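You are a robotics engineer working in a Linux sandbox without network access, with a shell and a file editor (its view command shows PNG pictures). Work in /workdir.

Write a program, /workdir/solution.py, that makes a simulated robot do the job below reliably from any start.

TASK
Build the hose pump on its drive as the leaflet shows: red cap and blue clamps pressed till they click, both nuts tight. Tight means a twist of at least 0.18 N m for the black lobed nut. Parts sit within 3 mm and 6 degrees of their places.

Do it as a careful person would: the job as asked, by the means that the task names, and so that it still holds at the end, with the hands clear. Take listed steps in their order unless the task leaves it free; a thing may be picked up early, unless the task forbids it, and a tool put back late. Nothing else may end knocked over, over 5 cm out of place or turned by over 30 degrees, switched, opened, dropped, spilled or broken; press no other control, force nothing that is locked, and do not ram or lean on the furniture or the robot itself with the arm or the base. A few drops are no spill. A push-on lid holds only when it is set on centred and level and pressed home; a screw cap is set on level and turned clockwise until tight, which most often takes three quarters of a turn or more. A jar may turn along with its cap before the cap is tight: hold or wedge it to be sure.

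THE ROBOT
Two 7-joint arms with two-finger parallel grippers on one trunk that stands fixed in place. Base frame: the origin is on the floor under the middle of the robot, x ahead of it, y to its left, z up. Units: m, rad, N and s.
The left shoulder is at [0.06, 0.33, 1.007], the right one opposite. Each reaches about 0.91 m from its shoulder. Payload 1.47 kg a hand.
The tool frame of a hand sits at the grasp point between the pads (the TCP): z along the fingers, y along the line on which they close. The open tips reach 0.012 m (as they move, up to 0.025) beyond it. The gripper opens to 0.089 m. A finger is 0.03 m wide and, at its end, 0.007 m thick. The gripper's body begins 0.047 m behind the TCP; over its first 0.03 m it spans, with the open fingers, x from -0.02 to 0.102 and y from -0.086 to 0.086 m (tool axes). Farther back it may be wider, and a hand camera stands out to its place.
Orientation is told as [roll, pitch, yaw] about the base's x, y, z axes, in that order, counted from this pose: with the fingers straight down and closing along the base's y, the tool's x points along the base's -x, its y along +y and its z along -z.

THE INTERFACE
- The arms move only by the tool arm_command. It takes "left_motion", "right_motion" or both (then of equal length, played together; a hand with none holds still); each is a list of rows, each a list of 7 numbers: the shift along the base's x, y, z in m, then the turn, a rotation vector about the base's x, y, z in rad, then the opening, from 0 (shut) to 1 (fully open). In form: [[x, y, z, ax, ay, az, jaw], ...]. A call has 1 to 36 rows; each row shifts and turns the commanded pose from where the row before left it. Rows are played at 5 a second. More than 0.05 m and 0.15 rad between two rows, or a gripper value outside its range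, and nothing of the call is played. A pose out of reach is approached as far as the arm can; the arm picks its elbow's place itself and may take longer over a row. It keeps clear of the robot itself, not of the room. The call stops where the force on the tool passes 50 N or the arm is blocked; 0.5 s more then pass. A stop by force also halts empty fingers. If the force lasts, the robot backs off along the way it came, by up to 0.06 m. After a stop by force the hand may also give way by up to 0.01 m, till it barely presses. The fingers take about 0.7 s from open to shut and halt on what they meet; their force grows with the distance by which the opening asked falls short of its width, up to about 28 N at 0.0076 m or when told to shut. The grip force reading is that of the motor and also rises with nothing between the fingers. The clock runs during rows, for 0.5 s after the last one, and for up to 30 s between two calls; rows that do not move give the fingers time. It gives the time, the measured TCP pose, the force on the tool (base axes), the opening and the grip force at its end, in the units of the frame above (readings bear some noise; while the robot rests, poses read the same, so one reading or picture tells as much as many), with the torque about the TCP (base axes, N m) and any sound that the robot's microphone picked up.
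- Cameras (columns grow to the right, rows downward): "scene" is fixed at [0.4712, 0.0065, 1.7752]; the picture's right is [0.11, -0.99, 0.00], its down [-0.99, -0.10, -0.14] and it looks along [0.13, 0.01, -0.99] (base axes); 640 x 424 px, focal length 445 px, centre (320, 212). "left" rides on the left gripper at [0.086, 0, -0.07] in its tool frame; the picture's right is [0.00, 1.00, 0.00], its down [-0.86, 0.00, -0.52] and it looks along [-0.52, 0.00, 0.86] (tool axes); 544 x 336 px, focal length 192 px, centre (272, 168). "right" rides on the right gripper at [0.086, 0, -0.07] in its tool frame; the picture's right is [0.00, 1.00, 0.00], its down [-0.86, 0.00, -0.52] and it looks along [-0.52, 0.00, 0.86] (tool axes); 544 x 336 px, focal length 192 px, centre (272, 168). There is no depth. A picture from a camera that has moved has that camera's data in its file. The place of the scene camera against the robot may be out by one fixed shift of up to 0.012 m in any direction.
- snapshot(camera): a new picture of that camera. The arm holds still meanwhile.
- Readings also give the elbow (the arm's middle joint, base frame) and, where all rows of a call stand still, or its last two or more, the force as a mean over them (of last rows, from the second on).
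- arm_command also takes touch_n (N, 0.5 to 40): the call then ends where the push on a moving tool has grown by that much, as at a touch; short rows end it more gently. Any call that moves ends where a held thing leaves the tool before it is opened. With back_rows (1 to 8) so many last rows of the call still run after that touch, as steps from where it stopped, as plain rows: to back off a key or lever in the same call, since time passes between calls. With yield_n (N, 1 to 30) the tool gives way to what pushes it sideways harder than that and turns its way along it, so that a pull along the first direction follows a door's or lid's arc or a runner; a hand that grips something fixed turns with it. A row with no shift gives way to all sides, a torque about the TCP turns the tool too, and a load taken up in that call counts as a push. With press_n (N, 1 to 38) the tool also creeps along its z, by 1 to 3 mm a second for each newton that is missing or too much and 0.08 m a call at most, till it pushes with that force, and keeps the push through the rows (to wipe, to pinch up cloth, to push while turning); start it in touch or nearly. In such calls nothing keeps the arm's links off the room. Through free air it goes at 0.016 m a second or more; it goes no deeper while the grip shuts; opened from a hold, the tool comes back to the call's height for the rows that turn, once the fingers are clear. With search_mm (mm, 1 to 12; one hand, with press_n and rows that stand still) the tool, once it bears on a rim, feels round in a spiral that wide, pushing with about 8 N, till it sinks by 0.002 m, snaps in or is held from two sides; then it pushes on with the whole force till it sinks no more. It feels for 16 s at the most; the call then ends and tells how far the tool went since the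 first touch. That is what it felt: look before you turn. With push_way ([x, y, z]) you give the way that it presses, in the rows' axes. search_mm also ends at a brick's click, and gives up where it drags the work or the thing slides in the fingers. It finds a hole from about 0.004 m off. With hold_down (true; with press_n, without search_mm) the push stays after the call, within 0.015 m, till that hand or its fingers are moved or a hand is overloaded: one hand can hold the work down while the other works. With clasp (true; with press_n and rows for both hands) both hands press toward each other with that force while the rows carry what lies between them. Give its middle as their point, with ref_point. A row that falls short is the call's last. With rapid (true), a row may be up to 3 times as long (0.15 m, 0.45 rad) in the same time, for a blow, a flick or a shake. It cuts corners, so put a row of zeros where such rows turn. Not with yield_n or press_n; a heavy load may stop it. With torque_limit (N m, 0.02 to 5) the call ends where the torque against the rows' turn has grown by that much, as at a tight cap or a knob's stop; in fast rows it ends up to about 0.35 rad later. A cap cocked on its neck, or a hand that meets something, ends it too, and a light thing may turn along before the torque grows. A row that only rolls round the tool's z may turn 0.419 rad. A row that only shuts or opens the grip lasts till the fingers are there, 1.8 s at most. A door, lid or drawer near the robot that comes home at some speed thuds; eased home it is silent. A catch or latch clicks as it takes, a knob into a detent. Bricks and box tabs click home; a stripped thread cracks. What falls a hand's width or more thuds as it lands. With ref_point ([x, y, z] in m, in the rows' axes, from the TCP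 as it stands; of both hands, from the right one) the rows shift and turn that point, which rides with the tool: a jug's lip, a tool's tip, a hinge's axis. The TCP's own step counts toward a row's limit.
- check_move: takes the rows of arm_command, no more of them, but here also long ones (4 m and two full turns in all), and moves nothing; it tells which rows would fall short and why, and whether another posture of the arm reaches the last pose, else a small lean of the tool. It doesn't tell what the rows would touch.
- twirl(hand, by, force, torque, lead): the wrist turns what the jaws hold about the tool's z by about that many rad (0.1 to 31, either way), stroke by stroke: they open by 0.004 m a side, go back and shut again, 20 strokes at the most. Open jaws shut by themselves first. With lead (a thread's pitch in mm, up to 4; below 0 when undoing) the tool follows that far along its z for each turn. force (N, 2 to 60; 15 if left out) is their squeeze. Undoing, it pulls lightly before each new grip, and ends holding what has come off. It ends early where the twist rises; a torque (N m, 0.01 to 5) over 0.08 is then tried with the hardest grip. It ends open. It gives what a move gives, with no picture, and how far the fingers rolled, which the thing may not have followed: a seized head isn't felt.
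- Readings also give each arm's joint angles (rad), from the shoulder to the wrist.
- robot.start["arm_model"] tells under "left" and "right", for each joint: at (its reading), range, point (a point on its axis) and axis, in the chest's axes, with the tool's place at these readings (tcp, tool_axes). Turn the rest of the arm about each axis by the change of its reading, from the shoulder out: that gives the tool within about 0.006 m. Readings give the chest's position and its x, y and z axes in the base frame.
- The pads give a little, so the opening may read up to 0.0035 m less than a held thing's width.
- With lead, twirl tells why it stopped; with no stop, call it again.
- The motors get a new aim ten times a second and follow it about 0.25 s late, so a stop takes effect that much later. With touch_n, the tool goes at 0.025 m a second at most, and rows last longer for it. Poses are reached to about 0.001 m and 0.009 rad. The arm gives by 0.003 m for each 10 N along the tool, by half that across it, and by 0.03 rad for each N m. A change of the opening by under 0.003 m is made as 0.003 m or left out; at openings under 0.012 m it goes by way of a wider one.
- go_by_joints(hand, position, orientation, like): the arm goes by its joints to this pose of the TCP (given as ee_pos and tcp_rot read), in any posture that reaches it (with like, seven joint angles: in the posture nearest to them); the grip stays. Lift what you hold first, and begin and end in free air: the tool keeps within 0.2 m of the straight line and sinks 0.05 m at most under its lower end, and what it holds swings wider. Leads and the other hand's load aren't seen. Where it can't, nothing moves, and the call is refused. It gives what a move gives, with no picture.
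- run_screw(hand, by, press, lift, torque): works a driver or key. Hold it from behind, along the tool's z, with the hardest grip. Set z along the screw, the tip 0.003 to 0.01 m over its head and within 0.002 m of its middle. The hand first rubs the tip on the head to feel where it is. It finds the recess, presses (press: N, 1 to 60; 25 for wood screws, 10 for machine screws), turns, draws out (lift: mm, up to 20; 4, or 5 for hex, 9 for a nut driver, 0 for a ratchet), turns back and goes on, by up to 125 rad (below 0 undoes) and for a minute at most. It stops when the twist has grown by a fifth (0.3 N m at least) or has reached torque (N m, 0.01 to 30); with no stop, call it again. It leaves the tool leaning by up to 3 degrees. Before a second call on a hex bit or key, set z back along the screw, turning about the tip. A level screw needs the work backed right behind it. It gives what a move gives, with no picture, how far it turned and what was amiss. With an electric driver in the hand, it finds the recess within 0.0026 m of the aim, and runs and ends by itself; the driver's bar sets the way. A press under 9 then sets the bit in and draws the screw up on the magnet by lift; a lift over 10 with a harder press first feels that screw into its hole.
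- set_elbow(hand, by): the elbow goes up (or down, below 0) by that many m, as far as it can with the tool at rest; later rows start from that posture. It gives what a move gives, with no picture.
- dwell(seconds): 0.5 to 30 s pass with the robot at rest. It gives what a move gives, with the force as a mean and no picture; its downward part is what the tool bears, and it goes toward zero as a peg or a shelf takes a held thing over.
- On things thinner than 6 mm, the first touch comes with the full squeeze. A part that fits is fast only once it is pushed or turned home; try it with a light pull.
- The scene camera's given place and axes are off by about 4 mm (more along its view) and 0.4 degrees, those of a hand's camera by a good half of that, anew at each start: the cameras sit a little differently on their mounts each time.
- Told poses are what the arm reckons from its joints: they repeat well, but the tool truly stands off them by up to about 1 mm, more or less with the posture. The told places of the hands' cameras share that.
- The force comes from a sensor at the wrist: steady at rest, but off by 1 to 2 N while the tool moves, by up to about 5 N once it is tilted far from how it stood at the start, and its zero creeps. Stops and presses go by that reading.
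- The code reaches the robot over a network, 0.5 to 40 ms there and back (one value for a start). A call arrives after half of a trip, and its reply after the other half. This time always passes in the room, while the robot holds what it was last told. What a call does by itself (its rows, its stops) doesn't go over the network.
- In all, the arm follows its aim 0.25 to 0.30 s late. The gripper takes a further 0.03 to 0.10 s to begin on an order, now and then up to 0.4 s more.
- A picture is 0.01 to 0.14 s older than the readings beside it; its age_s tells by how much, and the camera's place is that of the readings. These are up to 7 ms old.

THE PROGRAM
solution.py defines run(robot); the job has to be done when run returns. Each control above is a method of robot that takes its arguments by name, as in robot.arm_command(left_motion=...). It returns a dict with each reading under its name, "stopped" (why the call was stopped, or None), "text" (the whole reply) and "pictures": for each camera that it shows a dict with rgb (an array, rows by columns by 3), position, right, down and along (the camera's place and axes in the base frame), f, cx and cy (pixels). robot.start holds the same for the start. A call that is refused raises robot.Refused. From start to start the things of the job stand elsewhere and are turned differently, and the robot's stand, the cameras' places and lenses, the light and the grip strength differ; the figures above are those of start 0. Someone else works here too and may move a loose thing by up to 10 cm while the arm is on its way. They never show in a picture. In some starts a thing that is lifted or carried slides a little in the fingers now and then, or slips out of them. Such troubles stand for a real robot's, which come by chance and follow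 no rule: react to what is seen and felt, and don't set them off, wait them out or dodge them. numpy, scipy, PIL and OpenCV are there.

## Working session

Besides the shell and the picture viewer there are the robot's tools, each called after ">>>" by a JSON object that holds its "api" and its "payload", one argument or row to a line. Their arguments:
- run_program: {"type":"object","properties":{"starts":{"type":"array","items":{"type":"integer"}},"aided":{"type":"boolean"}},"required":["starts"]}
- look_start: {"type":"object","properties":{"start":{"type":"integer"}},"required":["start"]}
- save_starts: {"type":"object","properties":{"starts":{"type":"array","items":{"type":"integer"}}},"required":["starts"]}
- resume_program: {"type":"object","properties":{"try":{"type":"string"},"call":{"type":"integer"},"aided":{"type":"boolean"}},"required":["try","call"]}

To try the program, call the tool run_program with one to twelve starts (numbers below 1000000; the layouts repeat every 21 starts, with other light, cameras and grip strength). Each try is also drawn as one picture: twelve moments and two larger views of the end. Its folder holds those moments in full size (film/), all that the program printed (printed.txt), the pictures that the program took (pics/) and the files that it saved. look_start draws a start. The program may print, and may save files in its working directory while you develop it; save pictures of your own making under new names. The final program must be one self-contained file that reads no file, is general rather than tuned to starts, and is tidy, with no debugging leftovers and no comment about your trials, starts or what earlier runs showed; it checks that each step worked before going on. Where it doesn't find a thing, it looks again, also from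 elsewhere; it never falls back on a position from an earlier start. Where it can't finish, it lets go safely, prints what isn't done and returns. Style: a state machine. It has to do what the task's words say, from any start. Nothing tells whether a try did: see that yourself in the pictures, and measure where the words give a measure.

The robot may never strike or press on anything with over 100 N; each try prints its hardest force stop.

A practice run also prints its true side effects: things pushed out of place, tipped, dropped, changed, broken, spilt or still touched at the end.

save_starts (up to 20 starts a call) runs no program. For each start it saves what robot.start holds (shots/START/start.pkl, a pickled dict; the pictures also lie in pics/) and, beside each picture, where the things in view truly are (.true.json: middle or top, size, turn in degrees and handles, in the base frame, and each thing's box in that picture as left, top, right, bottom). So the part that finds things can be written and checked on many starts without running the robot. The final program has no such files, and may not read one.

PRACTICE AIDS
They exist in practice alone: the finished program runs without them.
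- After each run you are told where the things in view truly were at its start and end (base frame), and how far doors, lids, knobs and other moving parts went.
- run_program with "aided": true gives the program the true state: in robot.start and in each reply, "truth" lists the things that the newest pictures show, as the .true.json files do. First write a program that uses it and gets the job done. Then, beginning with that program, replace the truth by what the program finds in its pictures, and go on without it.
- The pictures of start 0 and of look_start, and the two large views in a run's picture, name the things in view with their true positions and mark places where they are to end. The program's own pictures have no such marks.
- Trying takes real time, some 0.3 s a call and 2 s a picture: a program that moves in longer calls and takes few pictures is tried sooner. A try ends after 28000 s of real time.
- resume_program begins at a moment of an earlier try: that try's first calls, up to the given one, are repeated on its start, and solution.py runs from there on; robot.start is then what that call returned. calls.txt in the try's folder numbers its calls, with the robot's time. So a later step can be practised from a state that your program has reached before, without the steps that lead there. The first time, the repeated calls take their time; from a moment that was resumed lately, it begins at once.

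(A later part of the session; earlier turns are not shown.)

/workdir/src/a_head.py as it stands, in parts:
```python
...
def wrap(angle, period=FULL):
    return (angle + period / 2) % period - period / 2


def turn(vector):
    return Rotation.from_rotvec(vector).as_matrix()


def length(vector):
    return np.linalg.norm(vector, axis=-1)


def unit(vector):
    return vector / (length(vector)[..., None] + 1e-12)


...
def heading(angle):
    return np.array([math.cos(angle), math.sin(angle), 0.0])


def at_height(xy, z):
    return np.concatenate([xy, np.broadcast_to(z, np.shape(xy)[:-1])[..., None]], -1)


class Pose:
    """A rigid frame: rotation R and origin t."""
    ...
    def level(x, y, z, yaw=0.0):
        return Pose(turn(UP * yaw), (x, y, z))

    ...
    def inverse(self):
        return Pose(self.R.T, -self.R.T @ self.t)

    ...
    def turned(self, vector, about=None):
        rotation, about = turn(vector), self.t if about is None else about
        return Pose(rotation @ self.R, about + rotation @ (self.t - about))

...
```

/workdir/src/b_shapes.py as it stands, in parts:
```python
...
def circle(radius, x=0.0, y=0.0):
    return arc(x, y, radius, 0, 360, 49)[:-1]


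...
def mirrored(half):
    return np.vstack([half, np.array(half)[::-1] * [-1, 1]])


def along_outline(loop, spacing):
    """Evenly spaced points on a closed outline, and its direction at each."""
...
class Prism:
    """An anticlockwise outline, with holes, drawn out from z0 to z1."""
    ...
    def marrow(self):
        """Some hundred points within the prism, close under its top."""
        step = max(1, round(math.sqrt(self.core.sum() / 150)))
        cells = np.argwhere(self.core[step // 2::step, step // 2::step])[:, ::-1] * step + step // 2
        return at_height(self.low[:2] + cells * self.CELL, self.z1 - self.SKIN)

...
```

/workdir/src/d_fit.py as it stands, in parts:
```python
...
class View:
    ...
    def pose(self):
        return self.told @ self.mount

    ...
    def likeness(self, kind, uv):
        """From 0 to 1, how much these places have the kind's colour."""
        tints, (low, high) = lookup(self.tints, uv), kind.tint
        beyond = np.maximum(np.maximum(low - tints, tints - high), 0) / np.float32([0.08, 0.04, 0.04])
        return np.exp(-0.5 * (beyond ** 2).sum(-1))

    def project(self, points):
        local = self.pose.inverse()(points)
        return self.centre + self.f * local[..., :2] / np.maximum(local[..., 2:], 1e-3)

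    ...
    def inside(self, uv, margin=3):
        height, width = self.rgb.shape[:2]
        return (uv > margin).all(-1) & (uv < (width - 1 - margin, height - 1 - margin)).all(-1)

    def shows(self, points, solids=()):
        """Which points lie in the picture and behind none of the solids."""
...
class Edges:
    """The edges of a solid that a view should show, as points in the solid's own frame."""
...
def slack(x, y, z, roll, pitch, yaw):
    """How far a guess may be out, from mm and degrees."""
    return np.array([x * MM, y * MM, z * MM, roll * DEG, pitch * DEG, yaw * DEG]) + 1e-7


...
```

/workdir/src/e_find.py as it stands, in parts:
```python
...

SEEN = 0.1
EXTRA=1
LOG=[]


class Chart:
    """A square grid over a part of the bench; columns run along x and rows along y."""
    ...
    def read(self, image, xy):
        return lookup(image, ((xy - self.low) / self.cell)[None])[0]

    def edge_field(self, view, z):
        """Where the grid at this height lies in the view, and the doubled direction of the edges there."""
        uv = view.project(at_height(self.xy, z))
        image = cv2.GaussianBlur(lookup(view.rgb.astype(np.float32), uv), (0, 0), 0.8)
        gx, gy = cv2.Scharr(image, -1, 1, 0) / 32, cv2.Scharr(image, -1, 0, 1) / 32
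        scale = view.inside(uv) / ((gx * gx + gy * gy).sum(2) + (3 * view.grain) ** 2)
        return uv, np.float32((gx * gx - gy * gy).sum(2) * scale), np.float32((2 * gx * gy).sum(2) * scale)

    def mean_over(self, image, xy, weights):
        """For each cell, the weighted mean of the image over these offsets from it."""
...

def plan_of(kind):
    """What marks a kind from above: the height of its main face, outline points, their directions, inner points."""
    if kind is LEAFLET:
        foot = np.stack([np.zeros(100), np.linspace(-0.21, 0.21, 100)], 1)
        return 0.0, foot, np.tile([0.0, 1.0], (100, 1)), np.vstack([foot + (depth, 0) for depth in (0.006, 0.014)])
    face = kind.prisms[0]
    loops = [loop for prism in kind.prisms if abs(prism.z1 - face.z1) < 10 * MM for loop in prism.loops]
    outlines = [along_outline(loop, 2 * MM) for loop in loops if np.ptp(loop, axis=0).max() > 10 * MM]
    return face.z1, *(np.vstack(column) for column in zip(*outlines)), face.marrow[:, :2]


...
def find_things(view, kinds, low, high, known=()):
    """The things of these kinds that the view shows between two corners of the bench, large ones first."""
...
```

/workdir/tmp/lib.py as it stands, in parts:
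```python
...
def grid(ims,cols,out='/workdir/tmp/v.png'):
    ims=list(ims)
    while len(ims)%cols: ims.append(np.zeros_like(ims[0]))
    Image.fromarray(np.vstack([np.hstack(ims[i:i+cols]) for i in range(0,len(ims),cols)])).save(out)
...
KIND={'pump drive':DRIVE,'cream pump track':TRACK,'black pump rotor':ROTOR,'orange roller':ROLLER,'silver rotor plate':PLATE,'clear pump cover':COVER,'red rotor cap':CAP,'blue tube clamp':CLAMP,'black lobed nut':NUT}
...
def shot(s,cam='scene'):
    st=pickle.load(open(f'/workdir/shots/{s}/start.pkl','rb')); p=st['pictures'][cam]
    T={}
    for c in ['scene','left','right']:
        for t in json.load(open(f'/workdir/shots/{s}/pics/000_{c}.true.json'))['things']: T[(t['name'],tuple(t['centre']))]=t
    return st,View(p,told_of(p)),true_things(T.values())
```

View /workdir/tmp/v.png

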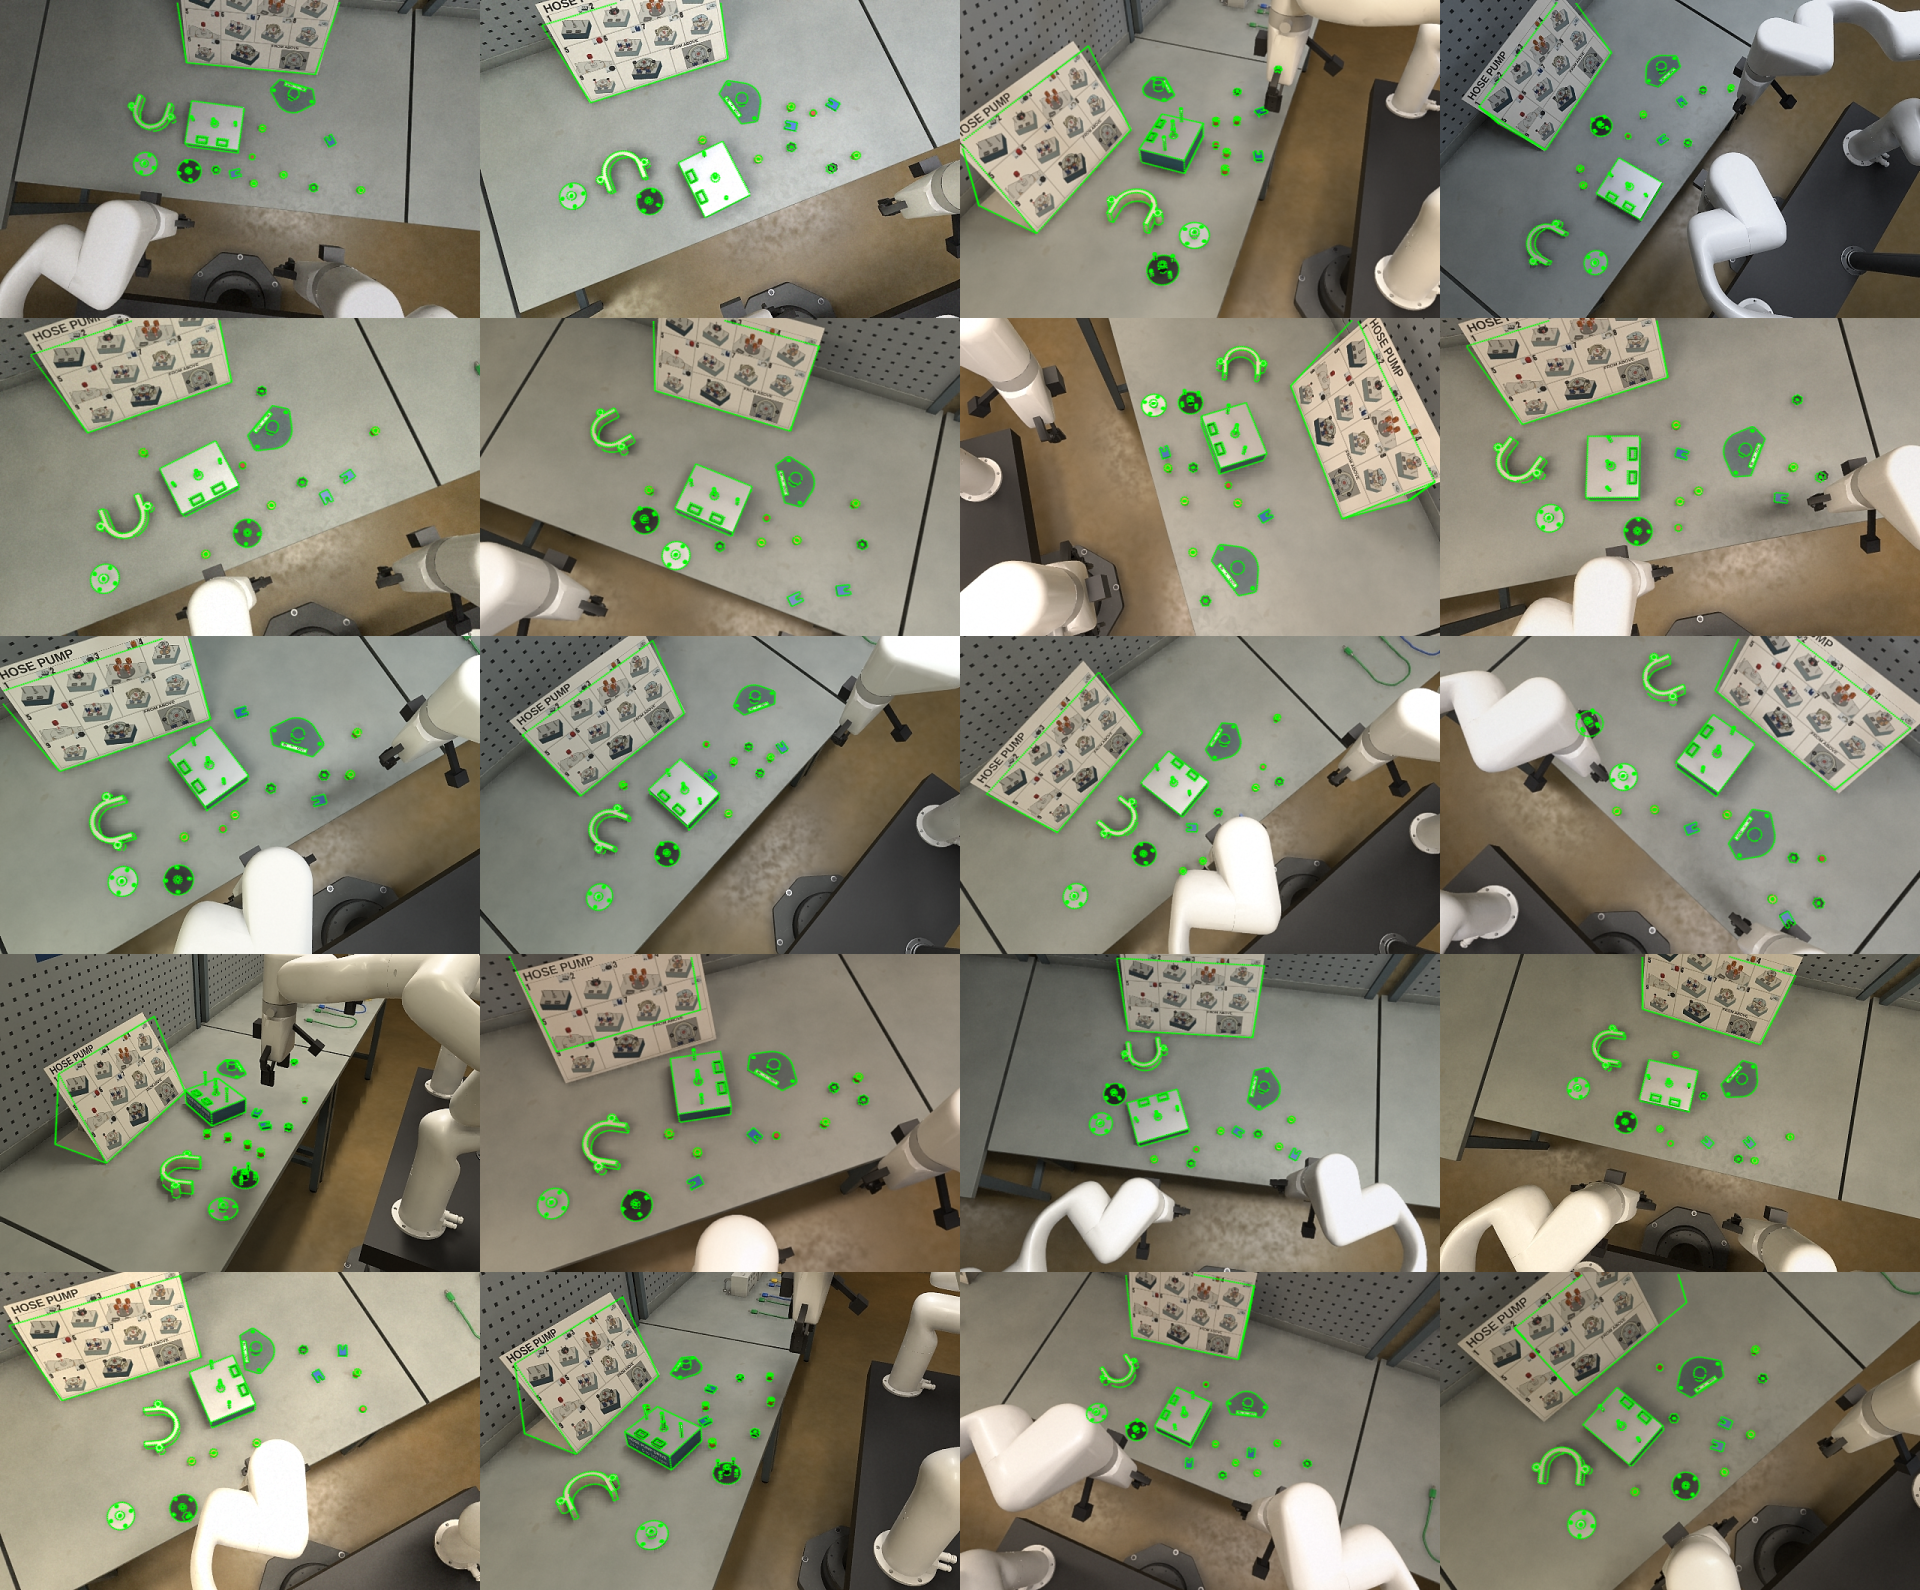

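```bash
cd /workdir; cat > tmp/t3.py <<'E'
exec(open('/workdir/tmp/lib.py').read())
S=[]
for s in [2,12,17,3,9,10,16,4,7,8,11,1,6,14]:
    st,v,T=shot(s); F=find_things(v,[LEAFLET],(0.7,-0.3),(1.15,0.6)); S.append((v,F[0].pose))
print([t for t in json.load(open('shots/2/pics/000_scene.true.json'))['things'] if t['name'] not in KIND])
def score(W,th,L,back):
    P=[Prism([(0,0),(back,0),(L*math.cos(th*DEG),L*math.sin(th*DEG))],-W/2,W/2)]
    return np.mean([fit([v],P,p,slack(20,20,5,0,0,5),(),(4,3,2,1.5,1,1))[1] for v,p in S])
best=[420,70,282,193]
for it in range(2):
  for k,vals in [(1,range(44,74,2)),(2,range(270,340,5)),(0,range(400,445,5)),(3,range(140,300,10))]:
    r=[]
    for x in vals:
        b=list(best); b[k]=x; r.append((round(score(*b),3),x))
    best[k]=max(r)[1]; print(k,[(x,float(a)) for a,x in r])
print(best)
E
python tmp/t3.py
```

```text
[]
1 [(44, 0.653), (46, 0.666), (48, 0.687), (50, 0.678), (52, 0.648), (54, 0.64), (56, 0.642), (58, 0.655), (60, 0.687), (62, 0.697), (64, 0.732), (66, 0.664), (68, 0.588), (70, 0.564), (72, 0.529)]
2 [(270, 0.615), (275, 0.663), (280, 0.721), (285, 0.714), (290, 0.665), (295, 0.635), (300, 0.656), (305, 0.693), (310, 0.739), (315, 0.766), (320, 0.713), (325, 0.653), (330, 0.654), (335, 0.653)]
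0 [(400, 0.644), (405, 0.656), (410, 0.698), (415, 0.745), (420, 0.766), (425, 0.753), (430, 0.722), (435, 0.712), (440, 0.687)]
3 [(140, 0.769), (150, 0.769), (160, 0.768), (170, 0.768), (180, 0.767), (190, 0.766), (200, 0.765), (210, 0.764), (220, 0.762), (230, 0.763), (240, 0.76), (250, 0.76), (260, 0.759), (270, 0.758), (280, 0.757), (290, 0.757)]
1 [(44, 0.582), (46, 0.596), (48, 0.607), (50, 0.602), (52, 0.613), (54, 0.624), (56, 0.655), (58, 0.674), (60, 0.709), (62, 0.743), (64, 0.769), (66, 0.707), (68, 0.631), (70, 0.609), (72, 0.627)]
2 [(270, 0.618), (275, 0.667), (280, 0.722), (285, 0.715), (290, 0.666), (295, 0.638), (300, 0.658), (305, 0.697), (310, 0.743), (315, 0.769), (320, 0.714), (325, 0.654), (330, 0.654), (335, 0.655)]
0 [(400, 0.653), (405, 0.661), (410, 0.701), (415, 0.743), (420, 0.769), (425, 0.756), (430, 0.726), (435, 0.716), (440, 0.689)]
3 [(140, 0.769), (150, 0.769), (160, 0.768), (170, 0.768), (180, 0.767), (190, 0.766), (200, 0.765), (210, 0.764), (220, 0.762), (230, 0.763), (240, 0.76), (250, 0.76), (260, 0.759), (270, 0.758), (280, 0.757), (290, 0.757)]
[420, 64, 315, 150]
```

```bash
cd /workdir
cat > src/c_models.py <<'E'
# ---------------------------------------------------------------- the things of the job (sizes in mm)

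class Pinch:
    """Two opposite faces of a part: their distance, the line across them and the point between them."""

    def __init__(self, width, axis, centre=(0, 0, 0)):
        self.width, self.axis, self.centre = width * MM, np.array(axis), np.array(centre) * MM


def all_round(width, step, first=0, z=0):
    return [Pinch(width, heading(angle * DEG), (0, 0, z)) for angle in np.arange(first, 180, step)]


class Kind:
    """A sort of thing.

    prisms: its solid, the main face first.
    tint: its range of lightness, warmth and greenness, as logarithms of ratios to the bench.
    period: the turn about its z after which it looks the same, 0 if it is round.
    pinches, tips: where it can be gripped, and how high over its underside the fingertips then stay.
    up: which of its axes points up once it is built in.
    """

    def __init__(self, name, count, prisms, tint, period, pinches=(), tips=0, up=UP):
        self.name, self.count, self.prisms, self.period = name, count, prisms, period
        self.tint = np.array(tint, np.float32).T
        self.pinches, self.tips, self.up = pinches, tips * MM, up

    @cached_property
    def hull(self):
        return np.vstack([prism.hull for prism in self.prisms])

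    @cached_property
    def middle(self):
        return (self.hull.min(0) + self.hull.max(0)) / 2

    @cached_property
    def radius(self):
        return length((self.hull - self.middle)[:, :2]).max()

    def resting(self, R, xy):
        """The pose in which it rests on the bench turned by R, with its middle over xy."""
        return Pose(R, at_height(xy - (R @ self.middle)[:2], BENCH_Z - (self.hull @ R[2]).min()))


ANY = (-9, 9)
BLACK = [(-9, -0.38), (-0.1, 0.12), (-0.1, 0.06)]
DECK = 56
STUDS = [(63, 0), (-63, 0)]
SOCKETS = [(30.5, -54), (-30.5, -54)]
PINS = arc(0, 0, 29, 45, 315, 4)

DRIVE = Kind("drive", 1,
             [Prism(box(160, 132, 0, -4), 4, DECK), Prism(circle(11), DECK, DECK + 2, foot=False),
              Prism(box(8, 8), DECK + 2, DECK + 28, foot=False), Prism(circle(3.4), DECK + 28, 112.5, foot=False)]
             + [Prism(circle(2.8, *xy), DECK, 108, foot=False) for xy in STUDS]
             + [Prism(box(33, 21, *xy), DECK, DECK + 9, [box(25, 13, *xy)]) for xy in SOCKETS],
             [(-0.2, 9), (-0.12, 0.06), (-0.07, 0.05)], FULL, all_round(8, 90), tips=DECK + 6)
ROTOR = Kind("rotor", 1,
             [Prism(circle(36), 0, 5), Prism(circle(9), 5, 26.5, [box(8.6, 8.6)])]
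             + [Prism(circle(2.9, *xy), 5, 33, foot=False) for xy in PINS],
             BLACK, QUARTER, all_round(18, 90), tips=9)
ROLLER = Kind("roller", 4, [Prism(circle(9.75), 0, 20, [circle(3.5)])],
              [ANY, (0.45, 9), (-0.18, 0.4)], 0, all_round(19.5, 15, z=10), tips=5)
PLATE = Kind("plate", 1,
             [Prism(circle(36), 0, 4, [circle(3.7, *xy) for xy in PINS]), Prism(circle(11), 4, 17, [circle(4)])],
             [(-0.28, 9), (-0.1, 0.07), (-0.07, 0.05)], QUARTER, all_round(22, 45), tips=6.5)
CAP = Kind("cap", 1, [Prism(circle(8.4), 0, 14)], [ANY, (0.4, 9), (-9, -0.26)], 0, all_round(16.8, 15, z=7), tips=2.5)
CLAMP = Kind("clamp", 2,
             [Prism(mirrored([(12, -16.5), (12, 16.5), (6, 16.5), (3.7, 11.5), (4.5, 5.5), (3.2, 2.3), (1, 1)]), 0, 12)],
             [ANY, (-9, -0.42), (-0.3, 0.1)], FULL,
             [Pinch(24, X, (0, 0, 6)), Pinch(33, Y, (0, 0, 6)), Pinch(12, UP, (0, 0, 6))], tips=14, up=Y)
TRACK = Kind("track", 1,
             [Prism(np.vstack([mirrored(np.vstack([[(43, -40), (54.5, -40)], arc(63, 0, 10.5, -147, 147, 28),
                                                   arc(0, 0, 54.5, 7, 88, 22)])), arc(0, 0, 43, 180, 0, 46)]),
                    0, 35.5, [circle(3.7, *xy) for xy in STUDS])],
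             [(0, 9), (0.03, 0.3), (-0.04, 0.08)], FULL,
             [Pinch(11.5, X, (48.75, -30, 0)), Pinch(11.5, X, (-48.75, -30, 0)), Pinch(14, Y, (0, 47.5, 0))], tips=20)
COVER = Kind("cover", 1,
             [Prism(mirrored(np.vstack([[(55, -40)], arc(63, 0, 10.5, -26, 45, 7), arc(0, 0, 55, 45, 88, 12)])),
                    0, 4, [circle(3.7, *xy) for xy in STUDS]),
              Prism(circle(16), 4, 29), Prism(box(70, 11, 0, -31), 4, 4.1)],
             [(-0.7, -0.12), (-0.35, -0.09), (-0.03, 0.08)], FULL, all_round(32, 15), tips=8)
NUT = Kind("nut", 2,
           [Prism(arc(0, 0, 11.9 + 1.1 * np.cos(np.arange(72) * 30 * DEG), 0, 355, 72), 5, 17, [circle(3.1)]),
            Prism(circle(7), 0, 5)],
           BLACK, 60 * DEG, all_round(23.5, 60, 30, z=11), tips=4)
LEAFLET = Kind("leaflet", 1, [Prism([(0, 0), (200, 0), (138, 283)], -210, 210)],
               [(-0.15, 9), (-0.02, 0.35), (-0.12, 0.04)], FULL, up=Y)
BENCH = Kind("bench", 1, [], [(-0.6, 0.35), (-0.1, 0.1), (-0.05, 0.05)], 0)
PARTS = (COVER, TRACK, ROTOR, PLATE, CLAMP, ROLLER, CAP, NUT)
Y_UP = Pose(turn(X * QUARTER))


class Thing:
    """One thing of some kind, at a pose."""

    def __init__(self, kind, pose, score=1.0):
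        self.kind, self.pose, self.score = kind, pose, score

    @property
    def middle(self):
        return self.pose(self.kind.middle)

    @property
    def hull(self):
        return self.pose(self.kind.hull)

    @property
    def solid(self):
        return self.kind.prisms, self.pose

    @property
    def upright(self):
        return self.pose.R[2] @ self.kind.up > 0.9


E
python - <<'E'
s=open('/workdir/src/e_find.py').read()
i=s.index('def plan_of')
s=s[:i].replace('SEEN = 0.1\nEXTRA=1\nLOG=[]\n','SEEN = 0.38\nWORK_LOW, WORK_HIGH = np.array([0.3, -0.6]), np.array([1.0, 0.8])\n')+'''def peaks(view, chart, kind, height, outline, ways, inner, yaws, count):
    """Level poses at which an outline shows at this height, with the kind's colour inside; the likeliest first."""
    uv, straight, slanted = chart.edge_field(view, BENCH_Z + height)
    colour = np.float32(view.likeness(kind, uv) * view.inside(uv))
    best, best_yaw = np.zeros_like(colour), np.zeros_like(colour)
    for yaw in yaws:
        spin = turn(UP * yaw)[:2, :2].T
        doubled = 2 * (np.arctan2(ways[:, 1], ways[:, 0]) + yaw + QUARTER)
        edges = (chart.mean_over(straight, outline @ spin, np.cos(doubled))
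                 + chart.mean_over(slanted, outline @ spin, np.sin(doubled)))
        score = edges * chart.mean_over(colour, inner @ spin, 1.0)
        best_yaw[score > best] = yaw
        best = np.maximum(best, score)
    for _ in range(count):
        peak = np.unravel_index(best.argmax(), best.shape)
        if best[peak] < 0.12:
            return
        yield Pose.level(*chart.xy[peak], BENCH_Z, best_yaw[peak])
        cv2.circle(best, peak[::-1], round(min(1.2 * kind.radius, 30 * MM) / chart.cell), 0, -1)


def best_fit(view, kind, guesses, others=()):
    """The thing on the bench, from whichever guess leads to the best agreement of its edges."""
    free = slack(5, 5, 0, 0, 0, 10)
    tries = [fit([view], kind.prisms, guess, free, others, (2, 1.5, 1)) for guess in guesses]
    return Thing(kind, *fit([view], kind.prisms, max(tries, key=lambda tried: tried[1])[0], free, others, (1.5, 1, 1)))


def find_leaflet(view):
    """The leaflet, by its foot line and then by its whole outline."""
    foot = np.stack([np.zeros(100), np.linspace(-0.21, 0.21, 100)], 1)
    spots = peaks(view, Chart((0.6, -0.5), (1.2, 0.8), 3 * MM), LEAFLET, 0.0, foot, np.tile(Y[:2], (100, 1)),
                  foot + (0.01, 0), np.arange(-60, 61, 1.5) * DEG, 40)
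    guesses = [spot @ Pose(t=Y * aside * MM) @ Y_UP for spot in spots for aside in range(-24, 25, 8)]
    return best_fit(view, LEAFLET, guesses) if guesses else None


def rated(view, thing, others):
    """The thing, with its score lowered where its colour, or the bench round it, is not seen."""
    colour, share = view.colour(thing, others)
    round_it = at_height(thing.middle[:2] + circle(thing.kind.radius + 7 * MM), BENCH_Z)
    round_it = round_it[view.shows(round_it, [thing.solid, *others])]
    setting = view.likeness(BENCH, view.project(round_it)[None]).mean() if len(round_it) else 0
    thing.score *= colour * min(1, 3 * share) * min(1, 1.3 * setting)
    return thing


def guesses_at(kind, spot):
    """The poses that a thing found at this spot may have."""
    yaws = [0, HALF] if kind.period == FULL else np.arange(0, kind.period + 1e-6, 10 * DEG)
    return [spot.turned(UP * yaw) for yaw in yaws]


def find_things(view, kind, low, high, known):
    """The things of one kind that the view shows between two corners of the bench, the surest first."""
    face, others = kind.prisms[0], [thing.solid for thing in known]
    loops = [loop for prism in kind.prisms if abs(prism.z1 - face.z1) < 10 * MM for loop in prism.loops]
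    outlines = [along_outline(loop, 2 * MM) for loop in loops if np.ptp(loop, axis=0).max() > 10 * MM]
    outline, ways = (np.vstack(column) for column in zip(*outlines))
    chart = Chart(low, high, 3 * MM if kind.radius > 30 * MM else 2 * MM)
    steps = math.ceil(FULL * length(outline).max() / (2.5 * chart.cell)) if kind.period == FULL else 1
    spots = peaks(view, chart, kind, face.z1, outline, ways, face.marrow[:, :2],
                  np.arange(steps) * FULL / steps, 3 * kind.count + 3)
    things = [rated(view, best_fit(view, kind, guesses_at(kind, spot), others), others) for spot in spots]
    found = []
    for thing in sorted(things, key=lambda thing: -thing.score):
        points = thing.pose(face.marrow)
        behind = points + 0.1 * unit(points - view.pose.t)
        taken = [other.solid for other in (*known, *found) if other.kind is kind]
        if thing.score > SEEN and view.shows(behind, taken).sum() > 0.7 * view.shows(behind).sum():
            found.append(thing)
    return found


def bench_outline(view):
    """The convex outline of the largest plain stretch of the bench's colour."""
    chart = Chart(WORK_LOW, WORK_HIGH, 4 * MM)
    uv, straight, slanted = chart.edge_field(view, BENCH_Z)
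    plain = (np.hypot(straight, slanted) < 0.35) & (view.likeness(BENCH, uv) > 0.5) & view.inside(uv)
    plain = cv2.morphologyEx(np.uint8(plain), cv2.MORPH_OPEN, np.ones((7, 7), np.uint8))
    _, labels, sizes, _ = cv2.connectedComponentsWithStats(plain)
    largest = labels == 1 + sizes[1:, cv2.CC_STAT_AREA].argmax()
    return cv2.convexHull(np.float32(chart.xy[largest]))


'''
open('/workdir/src/e_find.py','w').write(s)
E
cat > tmp/t2.py <<'E'
exec(open('/workdir/tmp/lib.py').read())
ims=[]
for s in map(int,sys.argv[1:]):
    st,v,T=shot(s); t0=time.time(); line=[]
    F=[find_leaflet(v)]; t1=time.time()-t0
    line.append(f'leaf {F[0].score:.2f} {F[0].pose.t[:2].round(2)}')
    for k in (DRIVE,)+PARTS:
        kept=find_things(v,k,WORK_LOW,WORK_HIGH,F); F+=kept[:k.count]
        if k is DRIVE: d=[t for t in T if t.kind is DRIVE][0].pose.t-F[1].pose.t
        good=[];bad=[]
        for th in kept:
            m=[t for t in T if t.kind is k and length((t.pose.t-th.pose.t-d)[:2])<0.015]
            if m: good.append(f"{th.score:.2f}"+(f"/{wrap(th.pose.yaw-m[0].pose.yaw,k.period)/DEG:.0f}" if k.period>1.1 and abs(wrap(th.pose.yaw-m[0].pose.yaw,k.period))>3*DEG else ''))
            else: bad.append((th.score,th.pose.t[:2].round(2).tolist()))
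        if len(good)!=k.count or bad: line.append(f"{k.name} {' '.join(good)}"+('' if len(good)==k.count or k is LEAFLET else ' !!')+(f" [{bad[0][0]:.2f} {bad[0][1]}]" if bad else ''))
    print(s,round(t1,1),round(time.time()-t0,1),' | '.join(line))
    im=v.rgb.copy()
    for th in F:
        e=Edges(v,*th.solid)
        for p in v.project(th.pose(e.points)): cv2.circle(im,tuple(np.round(p*16).astype(int)),8,(0,255,0),-1,cv2.LINE_AA,4)
    b=bench_outline(v); cv2.polylines(im,[np.int32(v.project(at_height(b[:,0],BENCH_Z)))],True,(255,0,255),1,cv2.LINE_AA)
    pickle.dump((F[0].pose.R,F[0].pose.t,b),open(f'/workdir/shots/{s}/leaf.pkl','wb'))
    ims.append(cv2.resize(im,None,fx=.75,fy=.75,interpolation=cv2.INTER_AREA))
grid(ims,4)
E
python tmp/t2.py $(seq 0 19)
```

```text
0 1.8 8.1 leaf 0.74 [0.91 0.01]
1 1.9 8.4 leaf 0.79 [1.   0.12]
2 2.2 8.1 leaf 0.49 [0.87 0.29] | nut 0.65 !!
3 1.8 7.6 leaf 0.71 [0.94 0.09]
4 1.8 7.6 leaf 0.77 [0.94 0.18]
5 1.7 7.4 leaf 0.86 [0.94 0.14]
6 1.8 7.6 leaf 0.63 [0.99 0.15]
7 1.7 7.4 leaf 0.78 [0.92 0.19] | nut 0.72 !!
8 1.7 7.3 leaf 0.83 [0.84 0.37]
9 1.7 7.2 leaf 0.89 [0.9  0.09] | nut 0.72 0.71 [0.41 [0.54, -0.58]]
10 1.6 7.0 leaf 0.84 [0.85 0.36] | clamp 0.66 !!
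11 1.7 7.3 leaf 0.84 [0.87 0.1 ] | drive 0.67 [0.39 [0.93, -0.04]] | rotor  !! | clamp 0.66 !!
12 1.8 7.6 leaf 0.48 [0.89 0.28]
13 1.7 7.5 leaf 0.69 [0.98 0.18]
14 1.6 7.4 leaf 0.85 [0.99 0.24]
15 1.8 7.9 leaf 0.82 [0.94 0.17]
16 1.8 7.7 leaf 0.84 [0.89 0.24] | nut 0.68 !!
17 1.9 7.6 leaf 0.46 [0.89 0.09]
18 1.6 7.2 leaf 0.85 [0.95 0.21] | nut 0.62 0.51 [0.41 [0.55, 0.23]]
19 1.8 7.5 leaf 0.85 [0.89 0.13]
```

View /workdir/tmp/v.png

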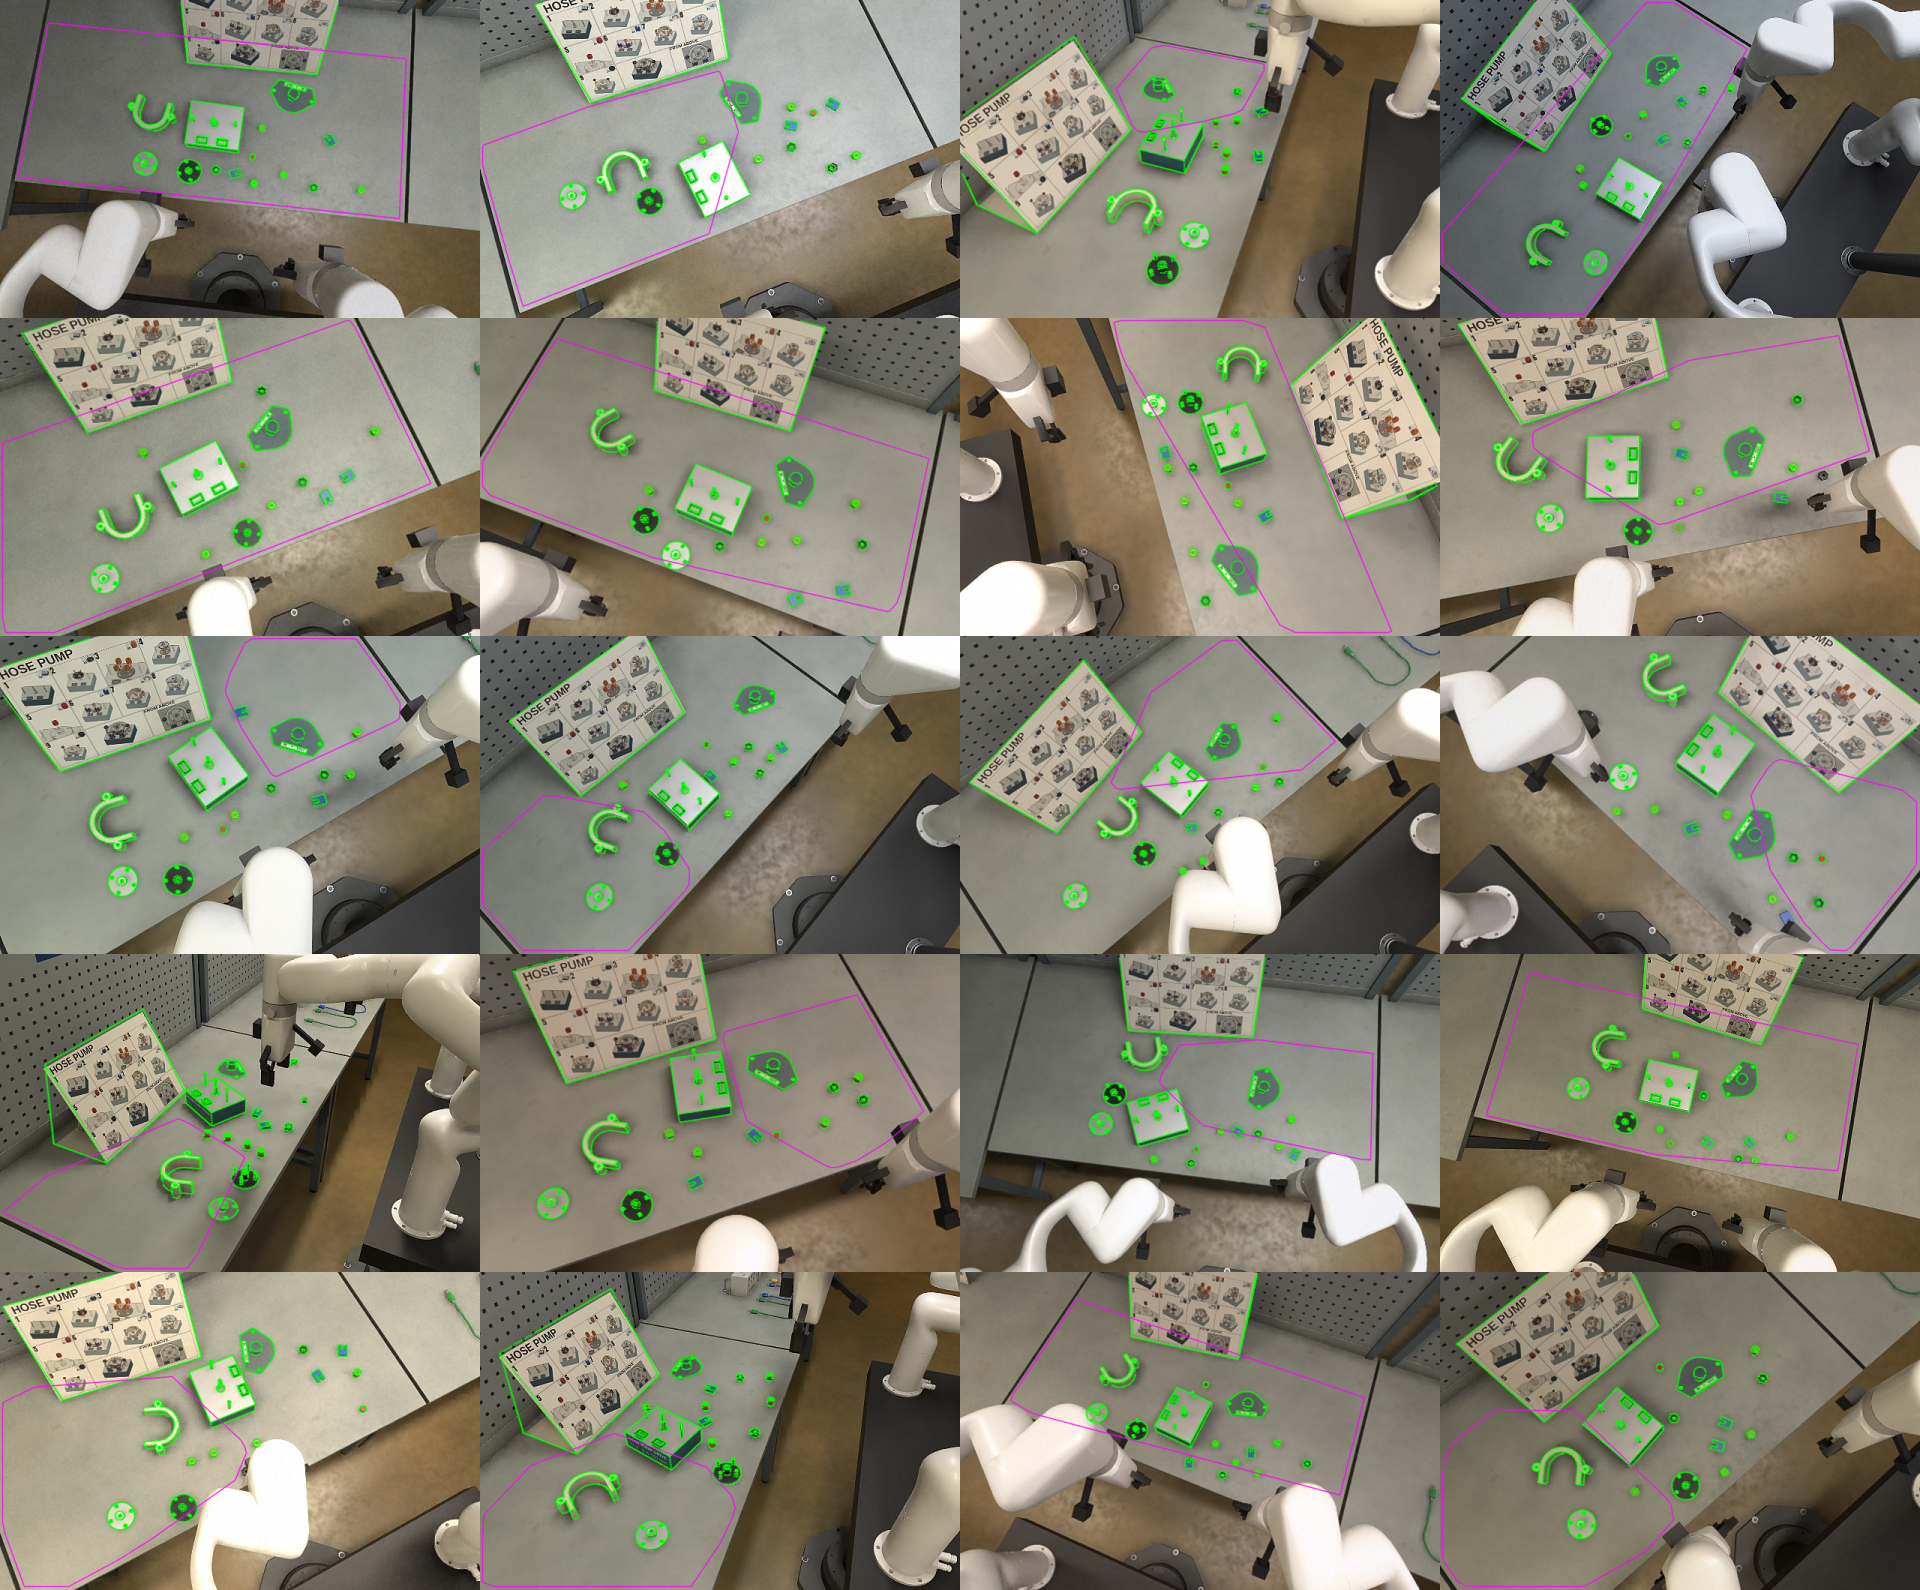

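```bash
cd /workdir; python - <<'E'
s=open('/workdir/src/e_find.py').read()
s=s[:s.index('def bench_outline')]
a=s.index('def find_leaflet'); b=s.index('def rated')
s=s[:a]+'''def lines_across(view, kind, span, count):
    """Straight edges of this length that run across the robot's front with the kind's colour behind them."""
    line = np.stack([np.zeros(100), np.linspace(-span / 2, span / 2, 100)], 1)
    return list(peaks(view, Chart((0.2, -0.5), (1.15, 0.8), 3 * MM), kind, 0.0, line, np.tile(Y[:2], (100, 1)),
                      line + (0.012, 0), np.arange(-45 * DEG, 45 * DEG, 0.011 / span), count))


def find_front(view):
    """A pose on the bench's front edge, with its x pointing into the bench."""
    return next((line for line in lines_across(view, BENCH, 0.9, 10) if line.t[0] < 0.7), None)


def find_leaflet(view):
    """The leaflet, by its foot line and then by its whole outline."""
    guesses = [line @ Pose(t=Y * aside * MM) @ Y_UP for line in lines_across(view, LEAFLET, 0.42, 90)
               if line.t[0] > 0.65 for aside in range(-24, 25, 8)]
    return best_fit(view, LEAFLET, guesses) if guesses else None


'''+s[b:]
open('/workdir/src/e_find.py','w').write(s)
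E
cat > tmp/t4.py <<'E'
exec(open('/workdir/tmp/lib.py').read())
ims=[]
for s in range(20):
    st,v,T=shot(s); t0=time.time()
    L=find_leaflet(v); f=find_front(v)
    print(s,round(time.time()-t0,1),round(L.score,2),L.pose.t[:2].round(2),round(L.pose.yaw/DEG,1),round(f.yaw/DEG,1),'nearest part',round(min(f.inverse()(t.hull)[:,0].min() for t in T),3))
    pickle.dump((L.pose.R,L.pose.t,f.R,f.t),open(f'/workdir/shots/{s}/leaf.pkl','wb'))
    im=v.rgb.copy()
    e=Edges(v,*L.solid)
    for p in v.project(L.pose(e.points)): cv2.circle(im,tuple(np.round(p*16).astype(int)),8,(0,255,0),-1,cv2.LINE_AA,4)
    cv2.polylines(im,[np.int32(v.project(f([[0,-.6,0],[0,.6,0]])))],False,(255,0,255),1,cv2.LINE_AA)
    ims.append(cv2.resize(im,None,fx=.5,fy=.5,interpolation=cv2.INTER_AREA))
grid(ims,5)
E
python tmp/t4.py
```

```text
Traceback (most recent call last):
  File "/workdir/tmp/t4.py", line 5, in <module>
    L=find_leaflet(v); f=find_front(v)
                         ~~~~~~~~~~^^^
  File "/workdir/src/e_find.py", line 71, in find_front
    return next((line for line in lines_across(view, BENCH, 0.9, 10) if line.t[0] < 0.7), None)
                                  ~~~~~~~~~~~~^^^^^^^^^^^^^^^^^^^^^^
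  File "/workdir/src/e_find.py", line 65, in lines_across
    return list(peaks(view, Chart((0.2, -0.5), (1.15, 0.8), 3 * MM), kind, 0.0, line, np.tile(Y[:2], (100, 1)),
                      line + (0.012, 0), np.arange(-45 * DEG, 45 * DEG, 0.011 / span), count))
  File "/workdir/src/e_find.py", line 52, in peaks
    cv2.circle(best, peak[::-1], round(min(1.2 * kind.radius, 30 * MM) / chart.cell), 0, -1)
                                                 ^^^^^^^^^^^
    val = self.func(instance)
  File "/workdir/src/c_models.py", line 39, in radius
    return length((self.hull - self.middle)[:, :2]).max()
                   ^^^^^^^^^
    val = self.func(instance)
  File "/workdir/src/c_models.py", line 31, in hull
    return np.vstack([prism.hull for prism in self.prisms])
           ~~~~~~~~~^^^^^^^^^^^^^^^^^^^^^^^^^^^^^^^^^^^^^^^
    return _nx.concatenate(arrs, 0, dtype=dtype, casting=casting)
           ~~~~~~~~~~~~~~~^^^^^^^^^^^^^^^^^^^^^^^^^^^^^^^^^^^^^^^
ValueError: need at least one array to concatenate
```

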